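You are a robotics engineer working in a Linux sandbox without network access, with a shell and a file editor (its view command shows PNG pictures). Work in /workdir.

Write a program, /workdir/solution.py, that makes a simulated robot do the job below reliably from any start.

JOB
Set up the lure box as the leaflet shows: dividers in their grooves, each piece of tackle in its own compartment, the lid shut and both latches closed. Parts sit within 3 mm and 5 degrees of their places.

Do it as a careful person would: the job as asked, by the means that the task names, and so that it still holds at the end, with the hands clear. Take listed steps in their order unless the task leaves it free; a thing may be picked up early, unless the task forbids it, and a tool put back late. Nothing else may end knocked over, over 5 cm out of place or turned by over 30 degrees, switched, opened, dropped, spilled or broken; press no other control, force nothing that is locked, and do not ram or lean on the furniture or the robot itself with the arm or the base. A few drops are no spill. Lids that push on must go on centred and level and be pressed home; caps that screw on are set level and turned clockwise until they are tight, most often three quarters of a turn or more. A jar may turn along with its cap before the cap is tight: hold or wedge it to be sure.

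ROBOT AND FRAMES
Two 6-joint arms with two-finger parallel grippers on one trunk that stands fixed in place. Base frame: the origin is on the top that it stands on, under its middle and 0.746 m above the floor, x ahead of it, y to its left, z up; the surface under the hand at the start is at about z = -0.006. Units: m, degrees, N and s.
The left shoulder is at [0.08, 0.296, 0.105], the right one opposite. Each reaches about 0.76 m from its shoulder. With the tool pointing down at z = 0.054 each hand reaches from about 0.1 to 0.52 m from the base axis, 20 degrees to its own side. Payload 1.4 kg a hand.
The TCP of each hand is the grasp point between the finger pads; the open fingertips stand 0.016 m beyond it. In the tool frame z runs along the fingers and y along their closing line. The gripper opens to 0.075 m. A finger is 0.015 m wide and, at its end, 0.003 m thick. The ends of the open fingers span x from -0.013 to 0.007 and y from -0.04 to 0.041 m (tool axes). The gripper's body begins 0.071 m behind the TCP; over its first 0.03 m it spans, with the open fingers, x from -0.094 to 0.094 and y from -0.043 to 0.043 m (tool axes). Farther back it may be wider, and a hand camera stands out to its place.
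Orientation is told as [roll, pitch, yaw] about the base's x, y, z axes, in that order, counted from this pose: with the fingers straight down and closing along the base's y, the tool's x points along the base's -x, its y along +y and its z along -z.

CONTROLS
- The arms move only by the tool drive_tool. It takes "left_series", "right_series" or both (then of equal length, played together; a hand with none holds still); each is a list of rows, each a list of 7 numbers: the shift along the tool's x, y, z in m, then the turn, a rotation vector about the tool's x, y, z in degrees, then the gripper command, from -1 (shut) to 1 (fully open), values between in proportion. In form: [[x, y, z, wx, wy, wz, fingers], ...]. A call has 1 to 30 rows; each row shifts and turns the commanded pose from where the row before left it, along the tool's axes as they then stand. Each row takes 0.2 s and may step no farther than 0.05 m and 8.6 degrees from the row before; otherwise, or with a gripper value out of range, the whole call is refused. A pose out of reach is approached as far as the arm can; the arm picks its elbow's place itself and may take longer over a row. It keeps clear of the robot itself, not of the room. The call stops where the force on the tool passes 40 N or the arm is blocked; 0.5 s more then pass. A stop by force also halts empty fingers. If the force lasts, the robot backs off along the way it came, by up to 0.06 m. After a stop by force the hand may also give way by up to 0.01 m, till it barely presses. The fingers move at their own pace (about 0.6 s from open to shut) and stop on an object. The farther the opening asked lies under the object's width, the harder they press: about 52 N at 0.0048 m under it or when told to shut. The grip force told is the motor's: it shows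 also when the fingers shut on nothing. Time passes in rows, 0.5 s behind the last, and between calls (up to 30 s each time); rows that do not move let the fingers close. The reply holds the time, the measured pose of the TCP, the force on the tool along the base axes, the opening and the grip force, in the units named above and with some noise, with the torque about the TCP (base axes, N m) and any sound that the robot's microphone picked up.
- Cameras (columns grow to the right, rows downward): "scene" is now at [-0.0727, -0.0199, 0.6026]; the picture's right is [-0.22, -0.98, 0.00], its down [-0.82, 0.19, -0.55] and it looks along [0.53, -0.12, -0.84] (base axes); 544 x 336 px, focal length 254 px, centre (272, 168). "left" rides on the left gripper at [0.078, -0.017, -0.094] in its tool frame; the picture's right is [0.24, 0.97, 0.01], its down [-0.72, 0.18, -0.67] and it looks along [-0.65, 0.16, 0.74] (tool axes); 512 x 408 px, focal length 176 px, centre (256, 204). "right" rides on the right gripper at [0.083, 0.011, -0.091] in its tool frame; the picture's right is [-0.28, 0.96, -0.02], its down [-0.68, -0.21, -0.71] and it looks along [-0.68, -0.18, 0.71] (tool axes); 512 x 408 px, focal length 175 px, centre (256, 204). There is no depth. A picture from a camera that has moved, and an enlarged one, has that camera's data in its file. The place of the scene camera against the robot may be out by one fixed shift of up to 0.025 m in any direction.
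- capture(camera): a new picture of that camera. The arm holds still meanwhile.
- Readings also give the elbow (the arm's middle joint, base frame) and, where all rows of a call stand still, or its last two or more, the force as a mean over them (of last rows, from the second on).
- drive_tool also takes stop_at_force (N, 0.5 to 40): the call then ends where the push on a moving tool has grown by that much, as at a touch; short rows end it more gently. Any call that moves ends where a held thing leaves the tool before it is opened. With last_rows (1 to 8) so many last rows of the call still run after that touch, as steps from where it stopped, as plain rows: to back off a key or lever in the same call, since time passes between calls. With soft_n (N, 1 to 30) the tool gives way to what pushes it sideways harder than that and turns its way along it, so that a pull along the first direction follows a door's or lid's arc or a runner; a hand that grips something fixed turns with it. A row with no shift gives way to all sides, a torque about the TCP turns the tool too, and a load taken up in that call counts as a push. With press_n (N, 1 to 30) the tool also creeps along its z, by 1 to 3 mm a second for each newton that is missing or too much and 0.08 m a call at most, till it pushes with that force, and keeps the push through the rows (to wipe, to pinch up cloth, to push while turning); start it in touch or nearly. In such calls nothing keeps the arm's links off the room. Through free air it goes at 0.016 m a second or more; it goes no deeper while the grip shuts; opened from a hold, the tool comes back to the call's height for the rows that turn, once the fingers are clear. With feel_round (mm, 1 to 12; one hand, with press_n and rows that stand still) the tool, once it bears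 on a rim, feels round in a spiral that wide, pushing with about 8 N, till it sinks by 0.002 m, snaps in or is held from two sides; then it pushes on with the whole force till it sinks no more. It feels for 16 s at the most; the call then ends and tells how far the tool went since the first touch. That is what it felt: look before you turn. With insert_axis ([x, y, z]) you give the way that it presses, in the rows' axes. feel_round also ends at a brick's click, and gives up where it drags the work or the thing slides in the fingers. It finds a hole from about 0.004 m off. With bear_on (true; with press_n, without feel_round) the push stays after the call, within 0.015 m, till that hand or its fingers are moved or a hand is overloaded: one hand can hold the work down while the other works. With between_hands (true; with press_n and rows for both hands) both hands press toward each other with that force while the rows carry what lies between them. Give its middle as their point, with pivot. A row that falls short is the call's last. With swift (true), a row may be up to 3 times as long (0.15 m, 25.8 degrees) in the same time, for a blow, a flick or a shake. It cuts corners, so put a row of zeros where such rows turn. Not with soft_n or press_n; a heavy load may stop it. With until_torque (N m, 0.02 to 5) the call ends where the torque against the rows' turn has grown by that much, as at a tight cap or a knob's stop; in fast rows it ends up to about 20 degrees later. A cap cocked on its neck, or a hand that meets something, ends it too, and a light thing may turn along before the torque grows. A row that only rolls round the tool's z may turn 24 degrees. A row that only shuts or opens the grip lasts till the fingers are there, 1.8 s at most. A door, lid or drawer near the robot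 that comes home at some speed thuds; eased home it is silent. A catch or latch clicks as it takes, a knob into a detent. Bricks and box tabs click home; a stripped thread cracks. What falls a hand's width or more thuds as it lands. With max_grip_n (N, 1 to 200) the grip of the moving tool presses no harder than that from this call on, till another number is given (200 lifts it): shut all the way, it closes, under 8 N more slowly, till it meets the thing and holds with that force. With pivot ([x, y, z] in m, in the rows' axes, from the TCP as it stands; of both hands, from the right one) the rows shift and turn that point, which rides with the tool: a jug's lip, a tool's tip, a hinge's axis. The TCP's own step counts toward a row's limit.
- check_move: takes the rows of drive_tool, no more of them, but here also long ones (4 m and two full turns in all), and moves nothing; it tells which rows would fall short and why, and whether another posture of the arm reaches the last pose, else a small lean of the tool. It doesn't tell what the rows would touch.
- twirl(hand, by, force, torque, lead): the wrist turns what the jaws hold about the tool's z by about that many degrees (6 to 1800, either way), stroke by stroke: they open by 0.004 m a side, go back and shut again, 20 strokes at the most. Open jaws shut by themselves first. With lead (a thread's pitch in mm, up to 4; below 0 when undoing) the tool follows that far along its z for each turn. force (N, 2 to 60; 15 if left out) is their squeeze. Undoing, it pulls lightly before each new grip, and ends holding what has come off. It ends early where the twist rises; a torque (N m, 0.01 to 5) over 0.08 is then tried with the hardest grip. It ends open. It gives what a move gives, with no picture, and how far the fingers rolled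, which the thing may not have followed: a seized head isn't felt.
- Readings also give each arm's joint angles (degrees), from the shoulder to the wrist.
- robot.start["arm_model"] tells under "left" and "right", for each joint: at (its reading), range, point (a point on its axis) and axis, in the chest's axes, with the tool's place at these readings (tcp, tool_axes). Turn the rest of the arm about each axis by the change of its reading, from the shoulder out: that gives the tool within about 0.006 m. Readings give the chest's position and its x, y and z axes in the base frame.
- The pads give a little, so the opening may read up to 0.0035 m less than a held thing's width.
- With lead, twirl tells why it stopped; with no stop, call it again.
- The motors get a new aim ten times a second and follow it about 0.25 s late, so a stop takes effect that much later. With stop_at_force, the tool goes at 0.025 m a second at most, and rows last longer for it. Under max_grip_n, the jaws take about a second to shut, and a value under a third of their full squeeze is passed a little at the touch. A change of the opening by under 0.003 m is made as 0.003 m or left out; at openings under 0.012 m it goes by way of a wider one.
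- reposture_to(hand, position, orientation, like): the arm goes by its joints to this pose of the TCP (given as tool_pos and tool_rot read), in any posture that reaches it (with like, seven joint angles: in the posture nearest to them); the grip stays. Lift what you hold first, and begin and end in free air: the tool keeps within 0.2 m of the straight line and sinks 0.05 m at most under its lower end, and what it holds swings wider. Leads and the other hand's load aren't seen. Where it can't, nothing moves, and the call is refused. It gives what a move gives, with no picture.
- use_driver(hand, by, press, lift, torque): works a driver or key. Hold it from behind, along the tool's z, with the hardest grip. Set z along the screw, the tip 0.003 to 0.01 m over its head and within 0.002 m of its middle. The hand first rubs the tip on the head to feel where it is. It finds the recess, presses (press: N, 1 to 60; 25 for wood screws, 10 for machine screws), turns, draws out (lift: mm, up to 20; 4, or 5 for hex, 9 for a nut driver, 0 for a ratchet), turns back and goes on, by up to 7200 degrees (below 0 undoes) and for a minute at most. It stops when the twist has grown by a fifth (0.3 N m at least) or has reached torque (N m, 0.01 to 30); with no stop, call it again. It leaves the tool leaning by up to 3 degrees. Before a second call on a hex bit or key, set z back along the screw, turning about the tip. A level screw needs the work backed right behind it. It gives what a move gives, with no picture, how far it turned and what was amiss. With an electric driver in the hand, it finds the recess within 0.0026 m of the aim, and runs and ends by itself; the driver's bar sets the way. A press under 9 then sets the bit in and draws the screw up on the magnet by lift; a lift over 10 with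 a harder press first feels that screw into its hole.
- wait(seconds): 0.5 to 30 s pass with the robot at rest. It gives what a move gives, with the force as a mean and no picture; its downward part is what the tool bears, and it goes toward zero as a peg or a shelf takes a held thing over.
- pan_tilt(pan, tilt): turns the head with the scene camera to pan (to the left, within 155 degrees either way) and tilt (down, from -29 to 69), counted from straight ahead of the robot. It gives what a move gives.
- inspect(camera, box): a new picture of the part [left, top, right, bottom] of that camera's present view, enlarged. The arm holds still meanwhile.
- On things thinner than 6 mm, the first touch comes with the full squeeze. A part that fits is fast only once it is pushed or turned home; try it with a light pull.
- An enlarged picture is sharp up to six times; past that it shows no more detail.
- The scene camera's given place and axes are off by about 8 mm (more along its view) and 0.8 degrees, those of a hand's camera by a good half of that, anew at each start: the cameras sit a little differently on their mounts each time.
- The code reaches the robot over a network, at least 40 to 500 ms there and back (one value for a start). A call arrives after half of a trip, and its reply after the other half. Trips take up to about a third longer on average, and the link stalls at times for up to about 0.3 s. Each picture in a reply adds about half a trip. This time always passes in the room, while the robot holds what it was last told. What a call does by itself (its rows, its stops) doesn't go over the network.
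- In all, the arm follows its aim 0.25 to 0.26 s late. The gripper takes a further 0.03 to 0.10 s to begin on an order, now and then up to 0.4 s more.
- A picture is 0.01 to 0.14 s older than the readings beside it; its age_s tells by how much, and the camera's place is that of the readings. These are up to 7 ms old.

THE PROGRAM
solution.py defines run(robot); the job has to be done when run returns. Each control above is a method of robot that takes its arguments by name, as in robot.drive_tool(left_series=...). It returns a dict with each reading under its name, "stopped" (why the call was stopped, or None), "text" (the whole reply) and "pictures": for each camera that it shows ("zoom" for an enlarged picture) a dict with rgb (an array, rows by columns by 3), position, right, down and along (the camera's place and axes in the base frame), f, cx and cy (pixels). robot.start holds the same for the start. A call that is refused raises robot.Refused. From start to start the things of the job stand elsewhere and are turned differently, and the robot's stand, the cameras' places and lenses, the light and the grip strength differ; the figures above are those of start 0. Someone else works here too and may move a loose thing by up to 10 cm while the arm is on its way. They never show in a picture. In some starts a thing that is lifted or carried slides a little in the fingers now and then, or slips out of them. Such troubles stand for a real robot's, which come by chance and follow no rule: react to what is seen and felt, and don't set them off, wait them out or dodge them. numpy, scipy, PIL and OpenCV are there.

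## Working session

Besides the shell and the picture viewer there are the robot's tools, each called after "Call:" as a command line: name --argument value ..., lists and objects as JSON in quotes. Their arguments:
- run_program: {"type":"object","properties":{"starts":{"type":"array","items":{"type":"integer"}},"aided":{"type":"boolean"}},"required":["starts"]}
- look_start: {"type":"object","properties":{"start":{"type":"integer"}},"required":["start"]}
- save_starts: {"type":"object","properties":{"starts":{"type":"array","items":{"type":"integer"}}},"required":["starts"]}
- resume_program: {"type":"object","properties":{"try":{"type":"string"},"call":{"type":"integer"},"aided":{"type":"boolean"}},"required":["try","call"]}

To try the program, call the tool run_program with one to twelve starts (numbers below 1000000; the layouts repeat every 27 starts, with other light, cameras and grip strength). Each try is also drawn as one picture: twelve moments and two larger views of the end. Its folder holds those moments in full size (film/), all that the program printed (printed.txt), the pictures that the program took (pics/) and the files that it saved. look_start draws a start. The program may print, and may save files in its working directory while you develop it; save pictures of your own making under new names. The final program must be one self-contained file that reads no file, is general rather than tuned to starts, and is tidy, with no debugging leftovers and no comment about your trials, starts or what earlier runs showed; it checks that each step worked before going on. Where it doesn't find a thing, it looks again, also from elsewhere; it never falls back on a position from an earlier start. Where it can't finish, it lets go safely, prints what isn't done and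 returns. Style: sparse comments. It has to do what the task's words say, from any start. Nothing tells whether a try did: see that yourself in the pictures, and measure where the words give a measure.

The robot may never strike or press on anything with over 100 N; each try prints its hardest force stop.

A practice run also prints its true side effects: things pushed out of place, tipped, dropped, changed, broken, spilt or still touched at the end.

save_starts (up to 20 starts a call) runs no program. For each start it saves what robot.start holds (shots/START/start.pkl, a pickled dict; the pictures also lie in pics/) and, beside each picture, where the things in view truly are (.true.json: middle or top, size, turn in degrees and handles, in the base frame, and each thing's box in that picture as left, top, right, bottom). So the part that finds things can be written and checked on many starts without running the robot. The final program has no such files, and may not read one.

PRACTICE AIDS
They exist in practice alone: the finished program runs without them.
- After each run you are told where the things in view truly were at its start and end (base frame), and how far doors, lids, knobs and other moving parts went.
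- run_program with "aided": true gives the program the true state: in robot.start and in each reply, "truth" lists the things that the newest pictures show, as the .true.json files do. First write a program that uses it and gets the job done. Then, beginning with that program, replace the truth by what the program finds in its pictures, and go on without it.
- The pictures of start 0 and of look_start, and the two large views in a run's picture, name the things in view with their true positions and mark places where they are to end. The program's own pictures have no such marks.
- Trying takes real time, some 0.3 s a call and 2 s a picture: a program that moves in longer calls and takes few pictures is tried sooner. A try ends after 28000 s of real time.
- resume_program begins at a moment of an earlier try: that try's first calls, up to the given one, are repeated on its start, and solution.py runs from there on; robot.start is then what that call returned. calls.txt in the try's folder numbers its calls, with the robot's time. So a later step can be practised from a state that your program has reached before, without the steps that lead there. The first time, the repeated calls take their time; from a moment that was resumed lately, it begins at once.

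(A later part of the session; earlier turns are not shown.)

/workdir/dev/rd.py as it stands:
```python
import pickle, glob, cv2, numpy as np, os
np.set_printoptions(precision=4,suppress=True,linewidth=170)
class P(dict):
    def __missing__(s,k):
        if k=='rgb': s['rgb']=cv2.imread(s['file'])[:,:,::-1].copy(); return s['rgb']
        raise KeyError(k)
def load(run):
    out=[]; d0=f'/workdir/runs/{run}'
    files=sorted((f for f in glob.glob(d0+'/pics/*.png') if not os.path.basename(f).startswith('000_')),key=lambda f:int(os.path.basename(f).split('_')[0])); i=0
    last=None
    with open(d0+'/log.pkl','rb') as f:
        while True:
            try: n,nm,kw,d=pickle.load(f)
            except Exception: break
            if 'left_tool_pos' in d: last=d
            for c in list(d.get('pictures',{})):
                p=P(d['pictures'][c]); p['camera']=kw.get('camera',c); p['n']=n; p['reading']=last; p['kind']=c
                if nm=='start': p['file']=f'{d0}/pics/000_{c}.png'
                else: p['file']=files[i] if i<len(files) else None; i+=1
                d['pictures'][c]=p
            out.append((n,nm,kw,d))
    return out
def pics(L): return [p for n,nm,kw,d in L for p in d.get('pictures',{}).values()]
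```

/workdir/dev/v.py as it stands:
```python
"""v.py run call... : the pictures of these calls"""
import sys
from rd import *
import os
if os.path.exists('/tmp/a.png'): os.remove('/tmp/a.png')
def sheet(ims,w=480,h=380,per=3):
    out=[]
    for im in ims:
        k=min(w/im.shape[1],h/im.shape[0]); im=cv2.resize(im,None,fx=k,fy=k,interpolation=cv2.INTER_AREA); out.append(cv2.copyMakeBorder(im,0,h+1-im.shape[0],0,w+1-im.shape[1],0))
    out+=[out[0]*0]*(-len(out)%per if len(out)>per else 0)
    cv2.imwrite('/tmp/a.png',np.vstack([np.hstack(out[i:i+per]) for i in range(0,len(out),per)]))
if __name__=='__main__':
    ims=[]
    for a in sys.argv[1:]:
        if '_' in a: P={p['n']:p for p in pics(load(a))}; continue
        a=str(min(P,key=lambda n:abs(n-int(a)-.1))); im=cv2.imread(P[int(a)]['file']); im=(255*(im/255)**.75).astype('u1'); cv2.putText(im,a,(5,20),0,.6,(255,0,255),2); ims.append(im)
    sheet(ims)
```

Call:
run_program --starts '[219,241,266,300,302,303,304,306,307]' --aided true

```text
start 219: the program ran to its end; ended at 1123 s after 687 calls; force stops 0; side effects: none; picture: runs/040_start219/film.png
truly, at the start (base frame, m): lure box middle [0.283, -0.231, 0.019], turned -51.0 degrees; divider middle [0.448, -0.416, 0.022], turned -81.0 degrees; divider middle [0.453, -0.449, 0.022], turned -81.0 degrees; divider middle [0.458, -0.483, 0.022], turned -81.0 degrees; divider middle [0.464, -0.516, 0.022], turned -81.0 degrees; divider middle [0.469, -0.55, 0.022], turned -81.0 degrees; divider middle [0.474, -0.584, 0.022], turned -81.0 degrees; round bobber middle [0.392, -0.639, 0.013], turned -142.0 degrees; split shot tub middle [0.552, -0.3, 0.01], turned -69.0 degrees; round bobber middle [0.341, -0.504, 0.013],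 turned 103.0 degrees; swivel tub middle [0.536, -0.37, 0.01], turned -95.0 degrees; leader spool middle [0.205, -0.414, 0.005], turned -63.0 degrees; small crankbait middle [0.207, 0.116, 0.005], turned 14.0 degrees; small crankbait middle [-0.014, -0.222, 0.005], turned 146.0 degrees; small crankbait middle [0.097, -0.08, 0.005], turned -163.0 degrees; right lure box latch middle [0.25, -0.354, 0.024], turned to 70.0 degrees (shut 0.0, open 70.0)
truly, at the end (base frame, m): lure box middle [0.312, -0.214, 0.019], turned -38.0 degrees; divider middle [0.219, -0.191, 0.02], turned -38.0 degrees; divider middle [0.254, -0.217, 0.02], turned -38.0 degrees; divider middle [0.324, -0.271, 0.02], turned -38.0 degrees; divider middle [0.289, -0.244, 0.02], turned -38.0 degrees; divider middle [0.375, -0.205, 0.02], turned -38.0 degrees; divider middle [0.305, -0.151, 0.02], turned -38.0 degrees; round bobber middle [0.2, -0.176, 0.017], turned -179.0 degrees; split shot tub middle [0.236, -0.204, 0.014], turned -106.0 degrees; round bobber middle [0.271, -0.23, 0.017], turned 66.0 degrees; swivel tub middle [0.307, -0.257, 0.014], turned -132.0 degrees; leader spool middle [0.359, -0.298, 0.009], turned -26.0 degrees; small crankbait middle [0.269, -0.126, 0.009], turned -38.0 degrees; small crankbait middle [0.34, -0.179, 0.009], turned -37.0 degrees; small crankbait middle [0.41, -0.233, 0.009], turned -36.0 degrees
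truly, parts that move: right lure box latch turns from 0 (shut) to 70 (open) degrees: 70 at the start, -0 to 70 on the way, -0 at the end; lure box lid turns from 0 (shut) to 130 (open) degrees: 130 at the start, 94.6 to 130 on the way, 94.6 at the end; left lure box latch turns from 0 (shut) to 70 (open) degrees: 70 at the start, -0 to 70 on the way, -0 at the end
END 1354 250 329

start 241: the program ran to its end; ended at 1443 s after 799 calls; force stops 0; side effects: none; picture: runs/040_start241/film.png
truly, at the start (base frame, m): lure box middle [0.231, -0.065, 0.02], turned -59.0 degrees; divider middle [0.294, -0.243, 0.023], turned -55.0 degrees; divider middle [0.314, -0.271, 0.023], turned -55.0 degrees; divider middle [0.333, -0.299, 0.023], turned -55.0 degrees; divider middle [0.352, -0.327, 0.023], turned -55.0 degrees; divider middle [0.372, -0.355, 0.023], turned -55.0 degrees; divider middle [0.391, -0.383, 0.023], turned -55.0 degrees; round bobber middle [0.417, -0.213, 0.014], turned 137.0 degrees; split shot tub middle [0.141, -0.229, 0.011], turned 97.0 degrees; round bobber middle [0.325, -0.522, 0.014], turned -18.0 degrees; swivel tub middle [0.076, -0.152, 0.011], turned -110.0 degrees; leader spool middle [0.509, -0.406, 0.006], turned 12.0 degrees; small crankbait middle [0.292, 0.168, 0.006], turned 89.0 degrees; small crankbait middle [0.225, 0.277, 0.006], turned 66.0 degrees; small crankbait middle [0.144, 0.144, 0.006], turned 16.0 degrees; divider block middle [0.342, -0.312, 0.006], turned -55.0 degrees
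truly, at the end (base frame, m): lure box middle [0.234, -0.064, 0.02], turned -58.0 degrees; divider middle [0.179, -0.047, 0.021], turned -58.0 degrees; divider middle [0.249, -0.003, 0.021], turned -58.0 degrees; divider middle [0.225, -0.121, 0.021], turned -58.0 degrees; divider middle [0.201, -0.084, 0.021], turned -58.0 degrees; divider middle [0.296, -0.078, 0.021], turned -58.0 degrees; divider middle [0.156, -0.009, 0.021], turned -58.0 degrees; round bobber middle [0.143, 0.011, 0.018], turned -101.0 degrees; split shot tub middle [0.168, -0.027, 0.015], turned -142.0 degrees; round bobber middle [0.191, -0.065, 0.018], turned 104.0 degrees; swivel tub middle [0.214, -0.104, 0.015], turned -32.0 degrees; leader spool middle [0.251, -0.157, 0.01], turned -27.0 degrees; small crankbait middle [0.226, 0.031, 0.01], turned -58.0 degrees; small crankbait middle [0.271, -0.043, 0.01], turned -59.0 degrees; small crankbait middle [0.318, -0.117, 0.01], turned -58.0 degrees; pine post middle [-0.07, -0.77, 0.014], turned -158.0 degrees
truly, parts that move: lure box lid turns from 0 (shut) to 130 (open) degrees: 130 at the start, -0 to 130 on the way, -0 at the end; right lure box latch turns from 0 (shut) to 70 (open) degrees: 70 at the start, -0 to 70 on the way, -0 at the end; left lure box latch turns from 0 (shut) to 70 (open) degrees: 70 at the start, -0 to 70 on the way, -0 at the end
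END 1452 147 330

start 266: the program ran to its end; ended at 1667 s after 850 calls; force stops 0; side effects: none; picture: runs/040_start266/film.png
truly, at the start (base frame, m): lure box middle [0.308, 0.014, 0.022], turned -8.0 degrees; divider middle [0.486, -0.108, 0.025], turned -4.0 degrees; divider middle [0.52, -0.111, 0.025], turned -4.0 degrees; divider middle [0.554, -0.113, 0.025], turned -4.0 degrees; divider middle [0.588, -0.116, 0.025], turned -4.0 degrees; divider middle [0.622, -0.118, 0.025], turned -4.0 degrees; divider middle [0.656, -0.121, 0.025], turned -4.0 degrees; round bobber middle [0.702, -0.143, 0.017], turned 61.0 degrees; split shot tub middle [0.539, 0.006, 0.014], turned -101.0 degrees; round bobber middle [0.682, 0.01, 0.017], turned -176.0 degrees; swivel tub middle [0.555, 0.072, 0.014], turned 54.0 degrees; leader spool middle [0.262, -0.167, 0.009], turned -16.0 degrees; small crankbait middle [0.107, -0.044, 0.009], turned -156.0 degrees; small crankbait middle [0.33, -0.215, 0.009], turned -92.0 degrees; small crankbait middle [0.037, 0.096, 0.009], turned 175.0 degrees; lure box lid middle [0.328, 0.16, 0.111], turned to 130.0 degrees (shut 0.0, open 130.0)
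truly, at the end (base frame, m): lure box middle [0.309, 0.016, 0.022], turned -7.0 degrees; divider middle [0.217, -0.01, 0.023], turned -7.0 degrees; divider middle [0.261, -0.016, 0.023], turned -7.0 degrees; divider middle [0.304, -0.022, 0.023], turned -7.0 degrees; divider middle [0.348, -0.027, 0.023], turned -7.0 degrees; divider middle [0.271, 0.067, 0.023], turned -7.0 degrees; divider middle [0.359, 0.056, 0.023], turned -7.0 degrees; round bobber middle [0.193, -0.007, 0.021], turned -66.0 degrees; split shot tub middle [0.238, -0.013, 0.018], turned -169.0 degrees; round bobber middle [0.281, -0.019, 0.021], turned -154.0 degrees; swivel tub middle [0.325, -0.024, 0.018], turned 14.0 degrees; leader spool middle [0.392, -0.033, 0.013], turned 67.0 degrees; small crankbait middle [0.23, 0.069, 0.013], turned -6.0 degrees; small crankbait middle [0.314, 0.06, 0.013], turned -5.0 degrees; small crankbait middle [0.403, 0.049, 0.013], turned -7.0 degrees; lure box lid middle [0.309, 0.019, 0.047], turned to -0.0 degrees (shut 0.0, open 130.0)
truly, parts that move: lure box lid turns from 0 (shut) to 130 (open) degrees: 130 at the start, -0 to 130 on the way, -0 at the end; left lure box latch turns from 0 (shut) to 70 (open) degrees: 70 at the start, -0 to 70 on the way, -0 at the end; right lure box latch turns from 0 (shut) to 70 (open) degrees: 70 at the start, -0 to 70 on the way, -0 at the end
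END 1531 179 357

start 300: the program ran to its end; ended at 1333 s after 747 calls; force stops 0; side effects: none; picture: runs/040_start300/film.png
truly, at the start (base frame, m): lure box middle [0.283, -0.231, 0.019], turned -51.0 degrees; divider middle [0.448, -0.416, 0.022], turned -81.0 degrees; divider middle [0.453, -0.449, 0.022], turned -81.0 degrees; divider middle [0.458, -0.483, 0.022], turned -81.0 degrees; divider middle [0.464, -0.516, 0.022], turned -81.0 degrees; divider middle [0.469, -0.55, 0.022], turned -81.0 degrees; divider middle [0.474, -0.584, 0.022], turned -81.0 degrees; round bobber middle [0.392, -0.639, 0.013], turned -142.0 degrees; split shot tub middle [0.552, -0.3, 0.01], turned -69.0 degrees; round bobber middle [0.341, -0.504, 0.013], turned 103.0 degrees; swivel tub middle [0.536, -0.37, 0.01], turned -95.0 degrees; leader spool middle [0.205, -0.414, 0.005], turned -63.0 degrees; small crankbait middle [0.207, 0.116, 0.005], turned 14.0 degrees; small crankbait middle [-0.014, -0.222, 0.005], turned 146.0 degrees; small crankbait middle [0.097, -0.08, 0.005], turned -163.0 degrees; right lure box latch middle [0.25, -0.354, 0.024], turned to 70.0 degrees (shut 0.0, open 70.0)
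truly, at the end (base frame, m): lure box middle [0.313, -0.216, 0.019], turned -37.0 degrees; divider middle [0.219, -0.194, 0.02], turned -37.0 degrees; divider middle [0.254, -0.221, 0.02], turned -37.0 degrees; divider middle [0.289, -0.247, 0.02], turned -37.0 degrees; divider middle [0.324, -0.273, 0.02], turned -37.0 degrees; divider middle [0.304, -0.154, 0.02], turned -37.0 degrees; divider middle [0.375, -0.207, 0.02], turned -37.0 degrees; round bobber middle [0.2, -0.181, 0.017], turned -179.0 degrees; split shot tub middle [0.237, -0.206, 0.014], turned -109.0 degrees; round bobber middle [0.271, -0.233, 0.017], turned 66.0 degrees; swivel tub middle [0.306, -0.261, 0.014], turned -132.0 degrees; leader spool middle [0.36, -0.3, 0.009], turned -25.0 degrees; small crankbait middle [0.268, -0.129, 0.009], turned -37.0 degrees; small crankbait middle [0.338, -0.182, 0.009], turned -36.0 degrees; small crankbait middle [0.41, -0.235, 0.009], turned -36.0 degrees
truly, parts that move: right lure box latch turns from 0 (shut) to 70 (open) degrees: 70 at the start, -0 to 70 on the way, -0 at the end; left lure box latch turns from 0 (shut) to 70 (open) degrees: 70 at the start, -0 to 70 on the way, -0 at the end; lure box lid turns from 0 (shut) to 130 (open) degrees: 130 at the start, 94 to 130 on the way, 94 at the end
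END 1510 249 337

start 302: the program ran to its end; ended at 1589 s after 884 calls; force stops 0; side effects: none; picture: runs/040_start302/film.png
truly, at the start (base frame, m): lure box middle [0.278, 0.109, 0.014], turned 99.0 degrees; divider middle [0.441, -0.135, 0.017], turned -4.0 degrees; divider middle [0.475, -0.137, 0.017], turned -4.0 degrees; divider middle [0.509, -0.14, 0.017], turned -4.0 degrees; divider middle [0.542, -0.142, 0.017], turned -4.0 degrees; divider middle [0.576, -0.145, 0.017], turned -4.0 degrees; divider middle [0.61, -0.148, 0.017], turned -4.0 degrees; round bobber middle [0.717, -0.149, 0.008], turned -128.0 degrees; split shot tub middle [0.428, -0.041, 0.005], turned 84.0 degrees; round bobber middle [0.219, -0.198, 0.008], turned 117.0 degrees; swivel tub middle [0.117, -0.18, 0.005], turned -101.0 degrees; leader spool middle [0.37, -0.236, 0.0], turned 12.0 degrees; small crankbait middle [0.006, 0.134, 0.0], turned -82.0 degrees; small crankbait middle [0.293, -0.129, 0.0], turned -16.0 degrees; small crankbait middle [0.105, -0.105, 0.0], turned 99.0 degrees; right lure box latch middle [0.368, 0.199, 0.019], turned to 70.0 degrees (shut 0.0, open 70.0)
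truly, at the end (base frame, m): lure box middle [0.228, 0.06, 0.014], turned 38.0 degrees; divider middle [0.458, -0.391, -0.008], turned 142.0 degrees; divider middle [0.217, 0.002, 0.015], turned -142.0 degrees; divider middle [0.252, 0.03, 0.015], turned -142.0 degrees; divider middle [0.287, 0.057, 0.015], turned -141.0 degrees; divider middle [0.165, 0.067, 0.015], turned 38.0 degrees; divider middle [0.235, 0.123, 0.015], turned 38.0 degrees; round bobber middle [0.165, -0.039, 0.012], turned -80.0 degrees; split shot tub middle [0.201, -0.01, 0.009], turned 122.0 degrees; round bobber middle [0.234, 0.016, 0.012], turned 155.0 degrees; swivel tub middle [0.269, 0.044, 0.009], turned -78.0 degrees; leader spool middle [0.478, -0.336, 0.018], turned 7.0 degrees; small crankbait middle [0.006, 0.134, 0.0], turned -82.0 degrees; small crankbait middle [0.293, -0.129, 0.0], turned -16.0 degrees; small crankbait middle [0.105, -0.105, 0.0], turned 99.0 degrees; lure box lid middle [0.137, 0.175, 0.102], turned to 130.0 degrees (shut 0.0, open 130.0)
truly, parts that move: right lure box latch turns from 0 (shut) to 70 (open) degrees: 70 at the start, 70 to 70 on the way, 70 at the end; lure box lid turns from 0 (shut) to 130 (open) degrees: 130 at the start, 130 to 130 on the way, 130 at the end; left lure box latch turns from 0 (shut) to 70 (open) degrees: 70 at the start, 70 to 70 on the way, 70 at the end
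Could not stow the leader spool: it did not come right in 12 tries.
Not done: stow the leader spool; stow the orange crankbait; stow the blue crankbait; stow the white crankbait; put the box back; put the divider block back; check the tackle; shut the lid; close the left latch; close the right latch.
END 1672 347 336

start 303: the program ran to its end; ended at 1260 s after 692 calls; force stops 0; side effects: none; picture: runs/040_start303/film.png
truly, at the start (base frame, m): lure box middle [0.347, -0.108, 0.02], turned -54.0 degrees; divider middle [0.31, -0.347, 0.023], turned -42.0 degrees; divider middle [0.342, -0.362, 0.023], turned -43.0 degrees; divider middle [0.369, -0.384, 0.023], turned -42.0 degrees; divider middle [0.386, -0.415, 0.023], turned -42.0 degrees; divider middle [0.412, -0.438, 0.023], turned -42.0 degrees; divider middle [0.437, -0.461, 0.023], turned -42.0 degrees; split shot tub middle [0.268, -0.313, 0.012], turned -9.0 degrees; round bobber middle [0.491, -0.284, 0.015], turned -109.0 degrees; swivel tub middle [0.584, -0.21, 0.012], turned -110.0 degrees; leader spool middle [0.203, -0.239, 0.007], turned -19.0 degrees; small crankbait middle [0.181, -0.008, 0.007], turned -124.0 degrees; small crankbait middle [0.11, 0.08, 0.007], turned -49.0 degrees; small crankbait middle [0.161, 0.169, 0.007], turned 133.0 degrees; right lure box latch middle [0.307, -0.228, 0.026], turned to 70.0 degrees (shut 0.0, open 70.0); divider block middle [0.373, -0.403, 0.007], turned -42.0 degrees
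truly, at the end (base frame, m): lure box middle [0.349, -0.108, 0.02], turned -55.0 degrees; divider middle [0.412, -0.118, 0.021], turned -55.0 degrees; divider middle [0.36, -0.046, 0.021], turned -55.0 degrees; divider middle [0.318, -0.13, 0.021], turned -54.0 degrees; divider middle [0.267, -0.059, 0.021], turned -55.0 degrees; divider middle [0.343, -0.167, 0.021], turned 125.0 degrees; divider middle [0.293, -0.095, 0.021], turned 125.0 degrees; round bobber middle [0.254, -0.042, 0.019], turned 13.0 degrees; split shot tub middle [0.28, -0.077, 0.016], turned -63.0 degrees; round bobber middle [0.304, -0.112, 0.019], turned -163.0 degrees; swivel tub middle [0.331, -0.149, 0.016], turned -179.0 degrees; leader spool middle [0.37, -0.201, 0.011], turned -58.0 degrees; small crankbait middle [0.335, -0.012, 0.011], turned -55.0 degrees; small crankbait middle [0.386, -0.085, 0.011], turned -56.0 degrees; small crankbait middle [0.434, -0.155, 0.011], turned -54.0 degrees
truly, parts that move: right lure box latch turns from 0 (shut) to 70 (open) degrees: 70 at the start, -0 to 70 on the way, -0 at the end; lure box lid turns from 0 (shut) to 130 (open) degrees: 130 at the start, 75.6 to 130 on the way, 75.6 at the end; left lure box latch turns from 0 (shut) to 70 (open) degrees: 70 at the start, -0 to 70 on the way, -0 at the end
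END 1303 130 350

start 304: the program ran to its end; ended at 1165 s after 721 calls; force stops 0; side effects: none; picture: runs/040_start304/film.png
truly, at the start (base frame, m): lure box middle [0.346, -0.062, 0.019], turned -42.0 degrees; divider middle [0.43, -0.313, 0.022], turned -39.0 degrees; divider middle [0.456, -0.334, 0.022], turned -39.0 degrees; divider middle [0.483, -0.356, 0.022], turned -39.0 degrees; divider middle [0.509, -0.377, 0.022], turned -39.0 degrees; divider middle [0.536, -0.399, 0.022], turned -39.0 degrees; divider middle [0.562, -0.42, 0.022], turned -39.0 degrees; round bobber middle [0.495, -0.186, 0.014], turned -95.0 degrees; split shot tub middle [0.304, -0.251, 0.011], turned -120.0 degrees; round bobber middle [0.625, -0.296, 0.014], turned -123.0 degrees; swivel tub middle [0.611, -0.167, 0.011], turned -134.0 degrees; leader spool middle [0.03, -0.158, 0.006], turned 153.0 degrees; small crankbait middle [0.199, -0.117, 0.006], turned 140.0 degrees; small crankbait middle [0.155, 0.089, 0.006], turned -100.0 degrees; small crankbait middle [0.343, 0.179, 0.006], turned 163.0 degrees; right lure box latch middle [0.333, -0.188, 0.025], turned to 70.0 degrees (shut 0.0, open 70.0)
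truly, at the end (base frame, m): lure box middle [0.345, -0.062, 0.019], turned -42.0 degrees; divider middle [0.254, -0.032, 0.02], turned -42.0 degrees; divider middle [0.286, -0.061, 0.02], turned -42.0 degrees; divider middle [0.319, -0.09, 0.02], turned -42.0 degrees; divider middle [0.352, -0.12, 0.02], turned -42.0 degrees; divider middle [0.342, 0.001, 0.02], turned -42.0 degrees; divider middle [0.408, -0.057, 0.02], turned -42.0 degrees; round bobber middle [0.236, -0.016, 0.018], turned -138.0 degrees; split shot tub middle [0.27, -0.045, 0.015], turned -161.0 degrees; round bobber middle [0.389, -0.444, 0.011], turned -72.0 degrees; swivel tub middle [0.611, -0.167, 0.011], turned -134.0 degrees; leader spool middle [0.03, -0.158, 0.006], turned 153.0 degrees; small crankbait middle [0.199, -0.117, 0.006], turned 140.0 degrees; small crankbait middle [0.155, 0.089, 0.006], turned -100.0 degrees; small crankbait middle [0.343, 0.179, 0.006], turned 163.0 degrees; lure box lid middle [0.443, 0.048, 0.108], turned to 130.0 degrees (shut 0.0, open 130.0)
truly, parts that move: right lure box latch turns from 0 (shut) to 70 (open) degrees: 70 at the start, 70 to 70 on the way, 70 at the end; lure box lid turns from 0 (shut) to 130 (open) degrees: 130 at the start, 130 to 130 on the way, 130 at the end; left lure box latch turns from 0 (shut) to 70 (open) degrees: 70 at the start, 70 to 70 on the way, 70 at the end
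Could not stow the yellow bobber: the yellow bobber is out of reach.
Not done: stow the yellow bobber; stow the swivel tub; stow the leader spool; stow the orange crankbait; stow the blue crankbait; stow the white crankbait; put the box back; put the divider block back; check the tackle; shut the lid; close the left latch; close the right latch.
END 1184 167 308

start 306: the program ran to its end; ended at 1688 s after 1087 calls; force stops 0; side effects: none; picture: runs/040_start306/film.png
truly, at the start (base frame, m): lure box middle [0.311, -0.098, 0.014], turned -50.0 degrees; divider middle [0.492, -0.238, 0.017], turned -40.0 degrees; divider middle [0.518, -0.259, 0.017], turned -40.0 degrees; divider middle [0.531, -0.293, 0.017], turned -40.0 degrees; divider middle [0.57, -0.303, 0.017], turned -40.0 degrees; divider middle [0.596, -0.325, 0.017], turned -40.0 degrees; divider middle [0.622, -0.347, 0.017], turned -40.0 degrees; round bobber middle [0.428, -0.007, 0.008], turned 4.0 degrees; split shot tub middle [0.437, -0.375, 0.005], turned 59.0 degrees; round bobber middle [0.629, -0.214, 0.008], turned -62.0 degrees; swivel tub middle [0.328, -0.34, 0.005], turned 132.0 degrees; leader spool middle [0.19, 0.146, 0.0], turned -86.0 degrees; small crankbait middle [0.043, -0.134, 0.0], turned -10.0 degrees; small crankbait middle [0.199, -0.171, 0.0], turned 152.0 degrees; small crankbait middle [0.031, 0.138, 0.0], turned -93.0 degrees; lure box lid middle [0.423, -0.004, 0.102], turned to 130.0 degrees (shut 0.0, open 130.0)
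truly, at the end (base frame, m): lure box middle [0.309, -0.065, 0.014], turned -47.0 degrees; divider middle [0.221, -0.027, 0.015], turned -47.0 degrees; divider middle [0.281, -0.091, 0.015], turned -47.0 degrees; divider middle [0.251, -0.059, 0.015], turned -47.0 degrees; divider middle [0.313, -0.002, 0.015], turned -47.0 degrees; divider middle [0.312, -0.123, 0.015], turned -47.0 degrees; divider middle [0.372, -0.066, 0.015], turned -47.0 degrees; round bobber middle [0.204, -0.011, 0.012], turned -148.0 degrees; split shot tub middle [0.235, -0.041, 0.009], turned 14.0 degrees; round bobber middle [0.266, -0.074, 0.012], turned -110.0 degrees; swivel tub middle [0.296, -0.107, 0.009], turned 87.0 degrees; leader spool middle [0.341, -0.156, 0.004], turned -148.0 degrees; small crankbait middle [0.283, 0.033, 0.005], turned -47.0 degrees; small crankbait middle [0.341, -0.036, 0.004], turned -47.0 degrees; small crankbait middle [0.401, -0.101, 0.004], turned -47.0 degrees
truly, parts that move: lure box lid turns from 0 (shut) to 130 (open) degrees: 130 at the start, -0 to 130 on the way, -0 at the end; right lure box latch turns from 0 (shut) to 70 (open) degrees: 70 at the start, -0 to 70 on the way, -0 at the end; left lure box latch turns from 0 (shut) to 70 (open) degrees: 70 at the start, -0 to 70 on the way, -0 at the end
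END 1719 234 320

start 307: the program ran to its end; ended at 1054 s after 689 calls; force stops 0; side effects: tb lure orange is still touched; picture: runs/040_start307/film.png
truly, at the start (base frame, m): lure box middle [0.332, -0.058, 0.02], turned -45.0 degrees; divider middle [0.398, -0.317, 0.023], turned -8.0 degrees; divider middle [0.431, -0.322, 0.023], turned -8.0 degrees; divider middle [0.465, -0.327, 0.023], turned -8.0 degrees; divider middle [0.499, -0.332, 0.023], turned -8.0 degrees; divider middle [0.532, -0.336, 0.023], turned -8.0 degrees; divider middle [0.566, -0.341, 0.023], turned -8.0 degrees; split shot tub middle [0.499, -0.202, 0.012], turned -178.0 degrees; round bobber middle [0.652, -0.364, 0.015], turned 139.0 degrees; swivel tub middle [0.296, -0.335, 0.012], turned -121.0 degrees; leader spool middle [0.174, -0.187, 0.007], turned 37.0 degrees; small crankbait middle [0.038, -0.096, 0.007], turned 31.0 degrees; small crankbait middle [0.216, 0.207, 0.007], turned 123.0 degrees; small crankbait middle [0.18, 0.101, 0.007], turned 47.0 degrees; divider block middle [0.481, -0.329, 0.007], turned -8.0 degrees; right lure box latch middle [0.313, -0.184, 0.026], turned to 70.0 degrees (shut 0.0, open 70.0)
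truly, at the end (base frame, m): lure box middle [0.329, -0.057, 0.02], turned -45.0 degrees; divider middle [0.24, -0.023, 0.021], turned -45.0 degrees; divider middle [0.302, -0.084, 0.021], turned 135.0 degrees; divider middle [0.333, -0.115, 0.021], turned -45.0 degrees; divider middle [0.271, -0.054, 0.021], turned 135.0 degrees; divider middle [0.33, 0.005, 0.021], turned -45.0 degrees; divider middle [0.392, -0.056, 0.021], turned -45.0 degrees; round bobber middle [0.225, -0.008, 0.019], turned -11.0 degrees; split shot tub middle [0.256, -0.04, 0.016], turned 137.0 degrees; round bobber middle [0.286, -0.068, 0.019], turned 123.0 degrees; swivel tub middle [0.317, -0.101, 0.016], turned -166.0 degrees; leader spool middle [0.366, -0.146, 0.011], turned 82.0 degrees; small crankbait middle [-0.123, -0.069, 0.657], turned 173.0 degrees; small crankbait middle [0.216, 0.207, 0.007], turned 123.0 degrees; small crankbait middle [0.18, 0.101, 0.007], turned 47.0 degrees; lure box lid middle [0.433, 0.047, 0.109], turned to 130.0 degrees (shut 0.0, open 130.0)
truly, parts that move: right lure box latch turns from 0 (shut) to 70 (open) degrees: 70 at the start, 70 to 70 on the way, 70 at the end; lure box lid turns from 0 (shut) to 130 (open) degrees: 130 at the start, 130 to 130 on the way, 130 at the end; left lure box latch turns from 0 (shut) to 70 (open) degrees: 70 at the start, 70 to 70 on the way, 70 at the end
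Could not stow the orange crankbait: there is no free way for the right arm.
Not done: stow the orange crankbait; stow the blue crankbait; stow the white crankbait; put the box back; put the divider block back; check the tackle; shut the lid; close the left latch; close the right latch.
Could not move the hands clear: there is no free way for the right arm.
END 1365 267 332
```

```bash
cd /workdir/dev; cat sh.sh; python3 st.py 040 | cut -c1-420; grep -n "== stow the leader" ../runs/040_start302/out.txt; awk '/== stow the leader/{f=1} f' ../runs/040_start302/out.txt | grep -v " box right\| box scene\| box left\| found " | head -70 | cut -c1-190
```

```text
#!/bin/sh
# sh.sh run from to [exclude]
awk -v a=$2 -v b=$3 '$1>=a && $1<=b' /workdir/runs/$1/out.txt | grep -v " go \| box \| cal ${4:+\|$4}" | awk '{$2="";print}' | sed 's/ \+/ /g; s/est-truth/E/; s/crankbait/bait/; s/\[ /[/g; s/ \]/]/g; s/-0\. /0 /g; s/\b0\. /0 /g; s/ yaw 0.0//; s/ tilt 0$//; s/ None//' | cut -c1-160
219 684 | bc@502 SHORT: T:rankbait has turned in fingers | bb@599 SLIDE:box 5 | sl@629 H:thud | ll@653 H:click+
241 796 | oc@557 T: crankbait is not where it was many | sl@726 H:thud | ll@755 H:click+
266 847 | d4@152 SLIDE:rack + | st@452 T:swivel tub is not where it was many | bb@715 SLIDE:rack  | sl@795 H:thud | ll@817 H:click+
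300 744 | st@307 T:t shot tub is not where it was | ls@469 T:ader spool is not where it was | bc@547 SHORT:+++ | bb@639 SLIDE:box 5 | sl@684 H:thud | ll@712 H:click+
302 881 | d4@143 SLIDE:box 4 | d5@192 SLIDE:rack  | d6@244 SLIDE:box 7 | rb@400 T:red bobber is not where it was many T:red bobber is not where it was T: does not come down onto table | ls@608 SLIDE:box 7 STOPPED:anded pose is now measured one T:anded pose is now measured one LOST: T:der spool slipped from fingers many NO: SLIDE:rack  SHORT: NO: SLIDE:rack  T:ader spool is not where it was NO: SLIDE:rack  NO: SLIDE:r
303 689 | sl@635 H:thud | ll@658 H:click+
304 718 | d6@214 SHORT: | st@317 many | yb@351 T:w bobber has turned in fingers T:low bobber is not where it was many T:low bobber is not where it was++ NO:+ T:yellow bobber is out of reach NO:+ T:yellow bobber is out of reach NO:+ T:yellow bobber is out of reach NO:+ T:yellow bobber is out of reach NO:+ T:yellow bobber is out of reach NO:+ T:yellow bobber is out of reach FAILED:
306 1084 | d4@162 T:divider is not where it was+ | d6@227 SLIDE:rack  T:divider is not where it was many | rb@324 SLIDE:box 0 | st@470 many | oc@738 STOPPED:anded pose is now measured one LOST: T:crankbait slipped from fingers T: crankbait is not where it was many SHORT: | wc@920 T: crankbait is not where it was | bb@1003 SLIDE:box 9 | sl@1032 H:thud | ll@1055 H:click+
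307 686 | d5@164 SLIDE:rack  | oc@544 SHORT:+++ T:e is no free way for right arm SHORT:+++++ T:e is no free way for right arm SHORT:+++++ T:e is no free way for right arm many SHORT:+++++ T:e is no free way for right arm SHORT:+++++ T:e is no free way for right arm SHORT:+++++ T:e is no free way for right arm SHORT:+++++ T:e is no free way for right arm SHORT:+++++ T:e is no free way for right arm SHORT:+++++ T:e is 
331:600 979 == stow the leader spool
600 979 == stow the leader spool
600 979 plan leader spool 14.000 -inf -inf
602 996 go right [-125.    0.   65.   75.    0.    0.] 22 None
608 997 SLIDE box 7.551 [-70.3  -7.8   0.    0.    0.    0. ] (-8, 0, 0) 16.770 []
610 1020 go right [61. 44. 50. 79.  2. 22.] 2 None
611 1020 take box 16.770 right (-8, 0, 0) 13.615 moved [ 0.3 -1.2 -0.   0.   0.  -0.3] est-truth [-22.    3.5  -3.5] yaw 0.0 tilt 0
617 1029 gripped None 0.002 2.600 [-1.1, -1.4, 0.3]
618 1035 slid [-6.1  0.5  2.2  0.  -1.1  0.5] [5.0, 8.9, 0.1]
621 1038 after [ 7.2  0.3 -0.   0.   0.  -0.6]
621 1038 plan leader spool 14.000 9.377 11.715
622 1044 go right [10. 24. 94. 63. -0. 10.] 11 None
624 1044 sight 0.472
624 1044 take leader spool 14.000 right (0, 0, 0) 14.000 moved [-0.2  2.6  0.3  0.   0.   0. ] est-truth [-0.8  2.3  0.1] yaw 0.0 tilt 0
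630 1053 gripped None 0.002 54.400 [4.0, 1.5, 0.6]
632 1058 STOPPED stopped in row 7 (right hand): the held thing left the tool; the commanded pose is now the measured one
632 1058 go right [ 49.  46.  53.  81.  -1. 101.] 13 stopped in row 7 (right hand): the held thing left the tool; the commanded pose is now the measured one
632 1058 TROUBLE the right arm was stopped: stopped in row 7 (right hand): the held thing left the tool; the commanded pose is now the measured one
632 1058 plan leader spool 14.000 9.377 11.715
634 1067 go right [-125.    0.   65.   75.    0.    0.] 2 None
637 1081 go right [ 49.  46.  53.  81.  -1. 101.] 19 None
637 1081 LOST leader spool 0.000 1.3
right_joint angles: [49.9, 46.0, 0.0, 53.4, 83.5, 89.4, 98.7]
right_elbow: [0.1951, -0.139, 0.289]
right joints allow a turn about the tool's z of: [10.0, -20.0]
chest position: [-0.0001, 0.0002, 0.1049]
chest axes: [[1.0, 0.0, 0.0], [0.0, 1.0, 0.0], [0.0, 0.0, 1.0]]
head pan, tilt: [13.5, 58.0]
637 1081 TROUBLE the leader spool slipped from the fingers
638 1084 go right [ 45.   2. 105.  59. -15.  85.] 2 None
644 1084 seat leader spool 0.119 [-6.8 -0.6 -0.   0.   0.  -0. ] est-truth [ 82.8 249.  -14. ] yaw 0.0 tilt 0
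650 1095 go right [-125.    0.   65.   75.    0.    0.] 2 None
658 1100 plan leader spool -inf 9.373 -inf
664 1105 NO SLIDE box
670 1118 SLIDE rack 3.402 [ -7.9  23.7   0.    0.    0.  -15. ] (0, 0, 180) 10.894 []
672 1130 go right [14. 53. 45. 82. -0. 32.] 2 None
673 1130 rack [ 0.449 -0.171 -0.005] 161.220 0.477 False 0.676
673 1130 take rack 10.894 right (0, 0, 180) 8.109 moved [-4.2  3.   0.   0.   0.  -0.4] truth: none
679 1142 gripped None 0.004 59.400 [2.9, 1.5, -0.2]
680 1146 slid [ 0.9  0.2  2.3  0.4  0.4 -0.5] [10.3, 2.3, 0.4]
681 1148 SHORT arm can: row 1 (row 1: the arm can't take that pose from this posture; short by 0.0 m and 3.0
683 1151 rack [ 0.446 -0.191 -0.004] 146.164 0.442 False 0.509
683 1151 after [ 0.4 -0.9  0.1  0.   0.  -0.4]
683 1151 plan leader spool -inf 9.373 -inf
684 1166 go right [-125.    0.   65.   75.    0.    0.] 2 None
686 1168 go right [-125.    0.   65.   75.    0.    0.] 2 None
692 1169 NO SLIDE box
698 1183 SLIDE rack 4.057 [ 0.  0.  0.  0.  0. 30.] (-8, 0, 180) 10.687 []
699 1194 go right [11. 40. 68. 67.  5. 44.] 2 None
700 1194 rack [ 0.446 -0.193 -0.004] 145.785 0.464 False 0.547
700 1194 take rack 10.687 right (-8, 0, 180) 8.760 moved [-1.   2.   0.   0.   0.  -0.4] truth: none
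703 1202 gripped None 0.001 59.200 [-0.5, 0.7, 2.9]
704 1207 slid [-1.3 -1.3 -0.7  0.1 -0.2  0.4] [-10.0, -3.7, -0.6]
707 1211 rack [ 0.445 -0.191 -0.004] 175.560 0.474 False 0.410
707 1211 after [ 1.7  0.2  0.   0.   0.  -0.6]
707 1211 plan leader spool 5.814 9.373 7.333
708 1216 go right [16. 37. 74. 70. -0. 16.] 2 None
710 1216 sight 0.228
715 1225 go right [-125.    0.   65.   75.    0.    0.] 2 None
723 1229 TROUBLE the leader spool is not where it was
723 1229 plan leader spool -inf 9.373 -inf
729 1235 NO SLIDE box
735 1249 SLIDE rack 2.042 [-51.8  21.1   0.    0.    0.    0. ] (-15, 0, 180) 10.431 []
737 1262 go right [15. 35. 77. 55.  5. 19.] 2 None
738 1262 rack [ 0.445 -0.193 -0.004] 175.244 0.464 False 0.425
738 1262 take rack 10.431 right (-15, 0, 180) 8.550 moved [-0.2  2.4  0.   0.   0.  -0.3] truth: none
744 1273 gripped None 0.001 59.200 [-5.1, -1.0, 0.6]
745 1277 slid [1.6 0.4 0.1 0.1 0.3 0.1] [-11.8, -0.6, -0.1]
748 1280 rack [ 0.493 -0.215 -0.004] 175.124 0.465 False 0.424
748 1280 after [ 1.9 -0.8  0.   0.   0.  -0.4]
748 1280 plan leader spool -inf 9.373 -inf
```

```bash
cd /workdir/dev; ./sh.sh 040_start302 748 900 " rack \|NO SLIDE" | tail -42; python3 v.py 040_start302 709 710 655 860 870 880
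```

```text
748 found leader spool [0.46 -0.228 -0.004] 0.000 0.664 0.293
748 after [1.9 -0.8 0 0 0 -0.4]
748 plan leader spool -inf 9.373 -inf
756 found leader spool [0.471 -0.235 -0.004] 0.000 0.773 0.541
762 found leader spool [0.471 -0.235 -0.004] 0.000 0.776 0.542
765 found leader spool [0.468 -0.238 -0.005] 0.000 0.596 0.425
770 gripped 0.001 59.200 [-4.9, -1.5, 0.9]
771 slid [-0.2 1.2 0.8 -0.1 0.1 -0.2] [10.8, 1.8, -0.2]
774 found leader spool [0.465 -0.252 -0.005] 0.000 0.643 0.429
774 after [-0.3 -1.6 0 0 0 0.3]
774 plan leader spool -inf 9.373 -inf
796 gripped 0.002 59.200 [-2.2, 0.9, 0.0]
797 slid [1. 1.7 -1.7 -0.3 0.2 -0.3] [-13.0, 1.5, 0.4]
800 found leader spool [0.483 -0.287 -0.005] 0.000 0.712 0.481
800 after [2. -2.4 0 0 0 -0.3]
800 plan leader spool -inf 9.373 -inf
808 found leader spool [0.496 -0.287 -0.004] 0.000 0.815 0.554
814 found leader spool [0.496 -0.287 -0.004] 0.000 0.817 0.554
823 gripped 0.001 59.200 [5.6, 1.4, 0.0]
824 slid [0.6 2. 0.3 -0.6 0.2 -0.1] [-10.0, 0.8, -0.1]
827 found leader spool [0.483 -0.307 -0.005] 0.000 0.745 0.449
827 after [2.3 -3.2 0 0 0 -0.3]
827 plan leader spool -inf 9.373 -inf
835 found leader spool [0.496 -0.308 -0.004] 0.000 0.828 0.556
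841 found leader spool [0.496 -0.308 -0.004] 0.000 0.828 0.556
850 gripped 0.002 59.200 [-0.6, -0.8, 0.2]
851 slid [0 4.1 -2.6 -0.8 0 0.2] [-12.3, 2.5, -0.5]
854 found leader spool [0.486 -0.328 -0.005] 0.000 0.777 0.493
854 after [1.3 -4.7 0 0 0 -0.2]
854 plan leader spool -inf 9.373 -inf
861 found leader spool [0.499 -0.329 -0.004] 0.000 0.830 0.557
867 found leader spool [0.499 -0.329 -0.004] 0.000 0.834 0.558
876 gripped 0.002 59.200 [-2.3, 0.6, 0.6]
877 slid [2.2 -1.1 0.8 0.1 0.4 -0.] [-12.3, 1.8, 0.3]
880 found leader spool [0.483 -0.352 -0.004] 0.000 0.788 0.506
880 after [2.7 0.5 0 0 0 -0.5]
880 FAILED stow the leader spool it did not come right in 12 tries
880 == move the hands clear
```

View /tmp/a.png

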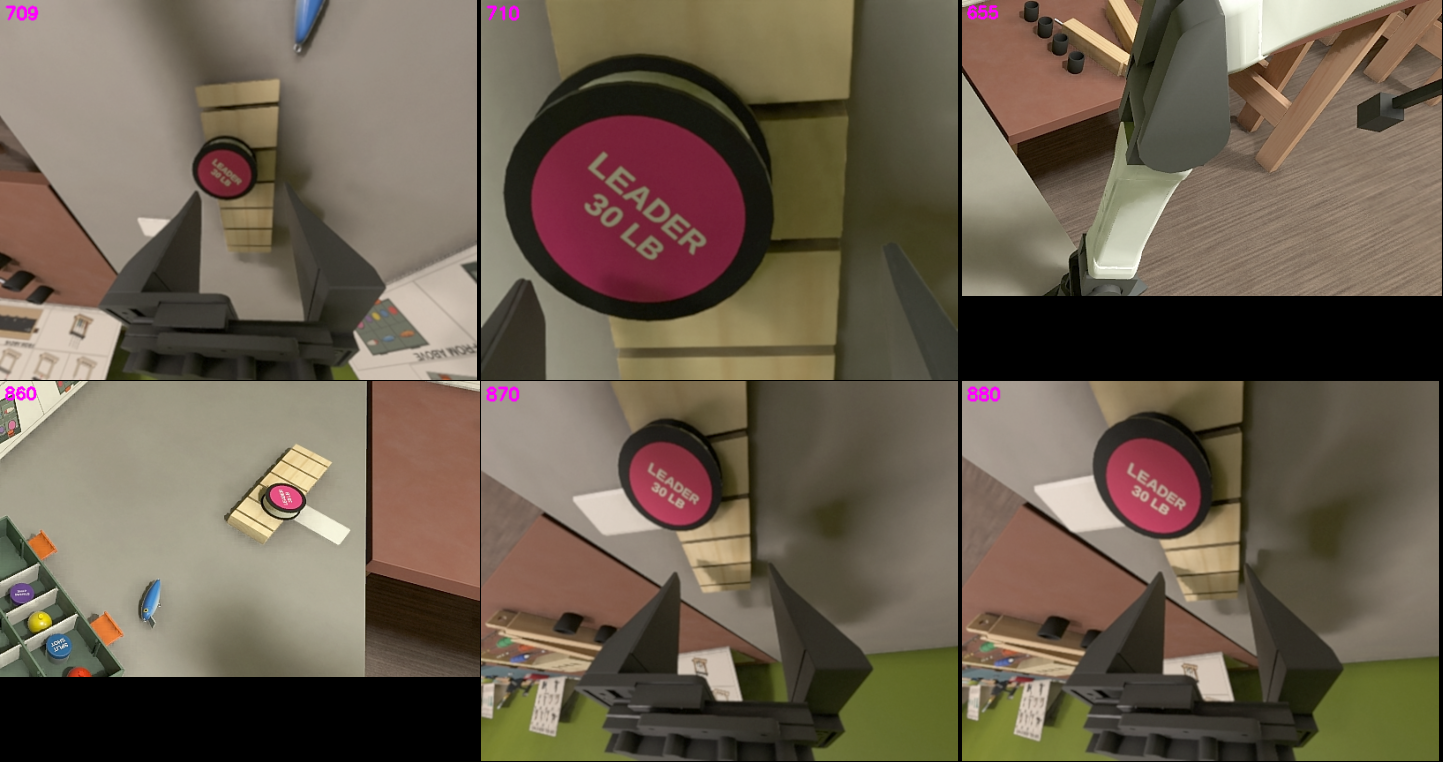

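```bash
cd /workdir/dev; ./sh.sh 040_start302 40 470 "found\|hover\|down 0.0[01]\|home\| set " | grep -v "plan div" | cut -c1-140 | head -100
```

```text
47 rack [0.527 -0.147 -0.005] 175.840 0.572 True 0.538
47 rack [0.527 -0.147 -0.005] 175.478 0.582 True 0.538
49 == fit divider 1
51 rack [0.526 -0.144 -0.005] 175.831 0.463 False 0.460
51 take divider 12.020 right (-8, 0, 270) 12.020 moved [1.7 -2.9 0 0 0 0.4] E [2.6 3.2 -0.5] yaw -0.2 tilt 3
57 gripped 0.001 1.600 [0.4, -1.4, -0.2]
63 held 0.694 [0 2.4 0.5 1.6 -0.1 -0.1] E [-0.7 1. -1.1] yaw -0.4 tilt 1
70 down 0.031 [0.507 0.057 1.933] [6.3, 6.2, 3.0]
78 seat divider 0.790 [-0.2 -0.2 2.3 0.2 0.1 0.1] E [-0.6 0 1.8] yaw -0.4
78 == fit divider 2
80 rack [0.524 -0.145 -0.005] 175.913 0.393 False 0.571
80 take divider 11.199 right (-15, 0, 270) 11.199 moved [2. 1.7 0 0 0 0.1] E [-1.2 1.2 -0.4] yaw -0.1 tilt 4
85 gripped 0.001 1.600 [-1.7, -0.2, 0.1]
91 held 0.664 [0.1 0 0.8 1.3 -0.1 -0.1] E [-0.1 0.5 -0.5] yaw -0.1
98 down 0.031 [-0.038 0.656 1.169] [5.6, 8.9, 2.4]
106 seat divider 0.788 [0.3 0 1. 0.2 -0.1 0.1] E [-0.7 -0.3 0.5] yaw -0.3
106 == fit divider 3
108 rack [0.521 -0.143 -0.005] 176.563 0.403 False 0.674
108 take divider 10.453 right (-22, 0, 270) 10.453 moved [2.7 -1.9 0 0 0 0.6] E [1.6 2.2 -0.5] yaw -0.4
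113 gripped 0.001 1.600 [0.5, -0.9, 0.3]
119 held 0.679 [0 2. 0.5 1.4 -0.2 0.1] E [-0.3 0.1 -1.1] yaw -0.1
126 down 0.031 [-0.228 -0.415 0.479] [4.8, 11.4, 2.2]
135 seat divider 0.777 [0.7 -0.1 2.2 0.3 -0.1 -0.2] E [0.3 -1. 1.7] yaw -0.6
135 == fit divider 4
150 gripped 0.001 2.600 [0.1, 0.7, 3.6]
151 slid [0.1 1.1 0.4 -0.3 -0.1 -1.1] [5.5, 5.9, 0.9]
154 after [0.5 2.2 -0.2 0 0 1.6]
156 rack [0.521 -0.144 -0.005] 176.241 0.514 False 0.567
156 take divider 11.406 right (20, 0, 90) 11.406 moved [0.1 1. 0 0 0 -0.3] E [-1.1 -0.7 -0.3] yaw 0.2
159 gripped 0.001 1.600 [0.5, -0.6, 2.6]
169 held 0.760 [-0.1 0.9 0.6 0 0.4 0.3] E [-1. -2.2 1.2] yaw -0.1
176 down 0.031 [0.997 0.825 1.673] [3.2, 9.4, 1.5]
184 seat divider 0.715 [0.9 -0.7 0.2 0.1 0.1 0.2] E [0.5 -0.6 -0.3] yaw -0.6
184 == fit divider 5
192 SLIDE rack 6.728 [73.2 29.9 0 0 0 -15.] (-15, 0, 180) 10.431 []
195 rack [0.52 -0.145 -0.005] 176.166 0.596 False 0.638
195 take rack 10.431 right (-15, 0, 180) 8.550 moved [0.7 0.9 0 0 0 -0.1] truth: none
201 gripped 0.003 59.200 [0.1, 1.0, -0.5]
202 slid [0.7 0.8 1.1 -0.2 0.2 -0.4] [8.2, 1.6, 0.0]
205 rack [0.448 -0.168 -0.005] 161.635 0.621 False 0.703
205 after [-1.5 -1.2 0 0 0 0.4]
207 rack [0.447 -0.168 -0.005] 161.522 0.517 False 0.724
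207 take divider 11.743 right (-8, 0, 270) 11.783 moved [0.7 0.1 0 0 0 -0.1] E [-1.1 2.7 -0.5] yaw -0.5 tilt 2
213 gripped 0.003 1.600 [5.6, 1.4, -0.2]
221 held 0.518 [-0.3 2.1 -0.2 -0.5 0.4 0.3] E [0.1 0.2 -0.7] yaw -0.1 tilt 1
228 down 0.031 [1.195 -0.458 1.982] [4.5, 7.0, 1.6]
236 seat divider 0.741 [-0.1 0.1 1.6 -0.2 0.1 -0.3] E [0.7 1. 1.1] yaw -1.0
236 == fit divider 6
253 gripped 0.004 2.800 [-0.8, -2.7, 0.2]
255 slid [4.2 0.7 2. -0.3 0.6 -1.] [-3.2, -9.9, -0.5]
258 after [-2.2 1.1 0 0 0 1.4]
260 rack [0.446 -0.167 -0.005] 161.570 0.514 False 0.836
260 take divider 9.220 right (-36, 0, 270) 9.220 moved [1.5 -1.2 0 0 0 0.] E [-1. 1. 0.4] yaw -0.4 tilt 7
266 gripped 0.002 1.600 [8.8, 0.2, 0.3]
273 held 0.582 [-0.1 -1.9 0.9 0.7 0.6 0.2] E [0.3 0 1.2] yaw -0.1
280 down 0.031 [0.491 -0.644 0.144] [5.8, 4.2, 0.1]
289 seat divider 0.626 [1.2 -0.1 2. -0.3 0.5 0.4] E [1.6 -1.5 1.5] yaw -0.3
289 == check the dividers
292 seat divider 0.525 [-0.2 0 2.2 -0.3 0.4 -0.1] E [-0.2 -1.1 1.7] yaw -0.4
293 seat divider 0.743 [-0.4 0 3.7 0.1 0 -0.1] E [0 0.7 3.2] yaw -0.3
294 seat divider 0.648 [-0.6 0.1 0.9 -0.3 0.2 -0.1] E [0.5 1.2 0.4] yaw -0.4
295 seat divider 0.631 [-0.6 0 3.2 0 0.2 0.1] E [-1.3 -0.1 2.7] yaw -0.1
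296 seat divider 0.787 [-0.2 0.1 0.9 0.2 0.1 0.2] E [-0.3 0.4 0.4] yaw -0.0
297 seat divider 0.457 [0.2 -0.6 1.6 0 0.2 0.1] E [-0.4 -0.3 1.1] yaw -0.1
300 seat divider 0.713 [0.3 0 4.4 0.2 0 0.] E [0.7 0.7 3.9] yaw -0.2
300 take divider 14.000 right (0, 0, 90) 14.000 moved [0.7 0.1 0.7 0 0 0.1] E [0.7 0.7 3.9] yaw -0.2
304 gripped 0.001 1.600 [-0.3, 0.2, 3.6]
310 held 0.708 [-1.4 -0.2 -2.1 -0.5 0.3 -0.1] E [-0.3 -0.1 2.] yaw -0.4
317 down 0.031 [-0.362 -0.185 -0.456] [1.8, 0.1, 2.6]
326 seat divider 0.790 [0.1 0 0.5 0 0.3 0.1] E [-0.7 0.6 0.] yaw -0.1
329 seat divider 0.792 [0.5 0.2 2.3 -0.2 0 0.1] E [-0.2 0.3 1.8] yaw -0.0
329 == stow the red bobber
329 plan red bobber 7.350 10.614 -inf
337 stopover 9.362 [0.48 -0.34 -0.004]
341 sight 0.501
341 take red bobber 7.350 right (-43.5, 20, 345) 5.467 moved [0.4 -1.4 2.6 0 0 0.] E [-3.8 -3.6 2.1]
344 gripped 0.001 28.800 [-3.5, -0.8, -0.2]
348 held 0.557 [-6. -1.6 3.2 0 0 0.] E [-3.1 0.1 0.3]
351 plan red bobber 14.000 10.614 13.031
354 sight 0.711
354 take red bobber 13.550 right (-15, 0, 0) 13.550 moved [1. 1.1 0 0 0 0.] E [-2.4 1. -0.]
360 gripped 0.003 29.600 [7.6, -1.5, 0.1]
368 held 0.605 [0.9 -0.4 0.6 0 0 -0.] E [0.7 0.4 -0.1] tilt 1
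375 down 0.031 [1.839 0.551 1.538] [0.3, -0.1, 3.1]
388 seat red bobber 0.417 [5.2 9.3 0 0 0 0.] E [-3.4 -0.8 1.] tilt 42
388 plan red bobber 7.663 10.614 4.676
396 stopover 10.090 [0.44 -0.36 -0.004]
400 seat red bobber 0.392 [0.8 1.9 4. -41.7 15.3 -40.] E [-0.2 0.7 0.3] tilt 42
400 take red bobber 7.663 right (-22, 0, 0) moved [-4.7 -7.7 3.9 -41.7 15.4 -40.1] E [-0.2 0.7 0.3] tilt 42
400 TROUBLE the red bobber is not where it was
400 plan red bobber 7.818 10.614 -inf
408 stopover 7.938 [0.48 -0.34 -0.004]
412 seat red bobber 0.465 [0.2 3.2 3.5 -40.9 13.4 -41.8] E [-1.2 2. 0.1] tilt 42
412 take red bobber 7.818 right (-42, -20, 120) 5.045 moved [-0.5 1.2 0.4 1.5 -0.7 -2.1] E [-1.2 2. 0.1] tilt 42
412 TROUBLE the red bobber is not where it was
412 plan red bobber 3.764 10.614 -inf
420 stopover 5.352 [0.48 -0.34 -0.004]
424 seat red bobber 0.469 [-0.3 3.4 3.5 -40.5 13.6 -41.9] E [-1.7 2.1 0.2] tilt 42
424 take red bobber 3.545 right (-42, -20, 120) 3.507 moved [-0.2 -0.2 -0.1 0.3 0.4 0.] E [-1.7 2.1 0.2] tilt 42
430 gripped 0.000 31.600 [-3.5, -6.5, -1.5]
```

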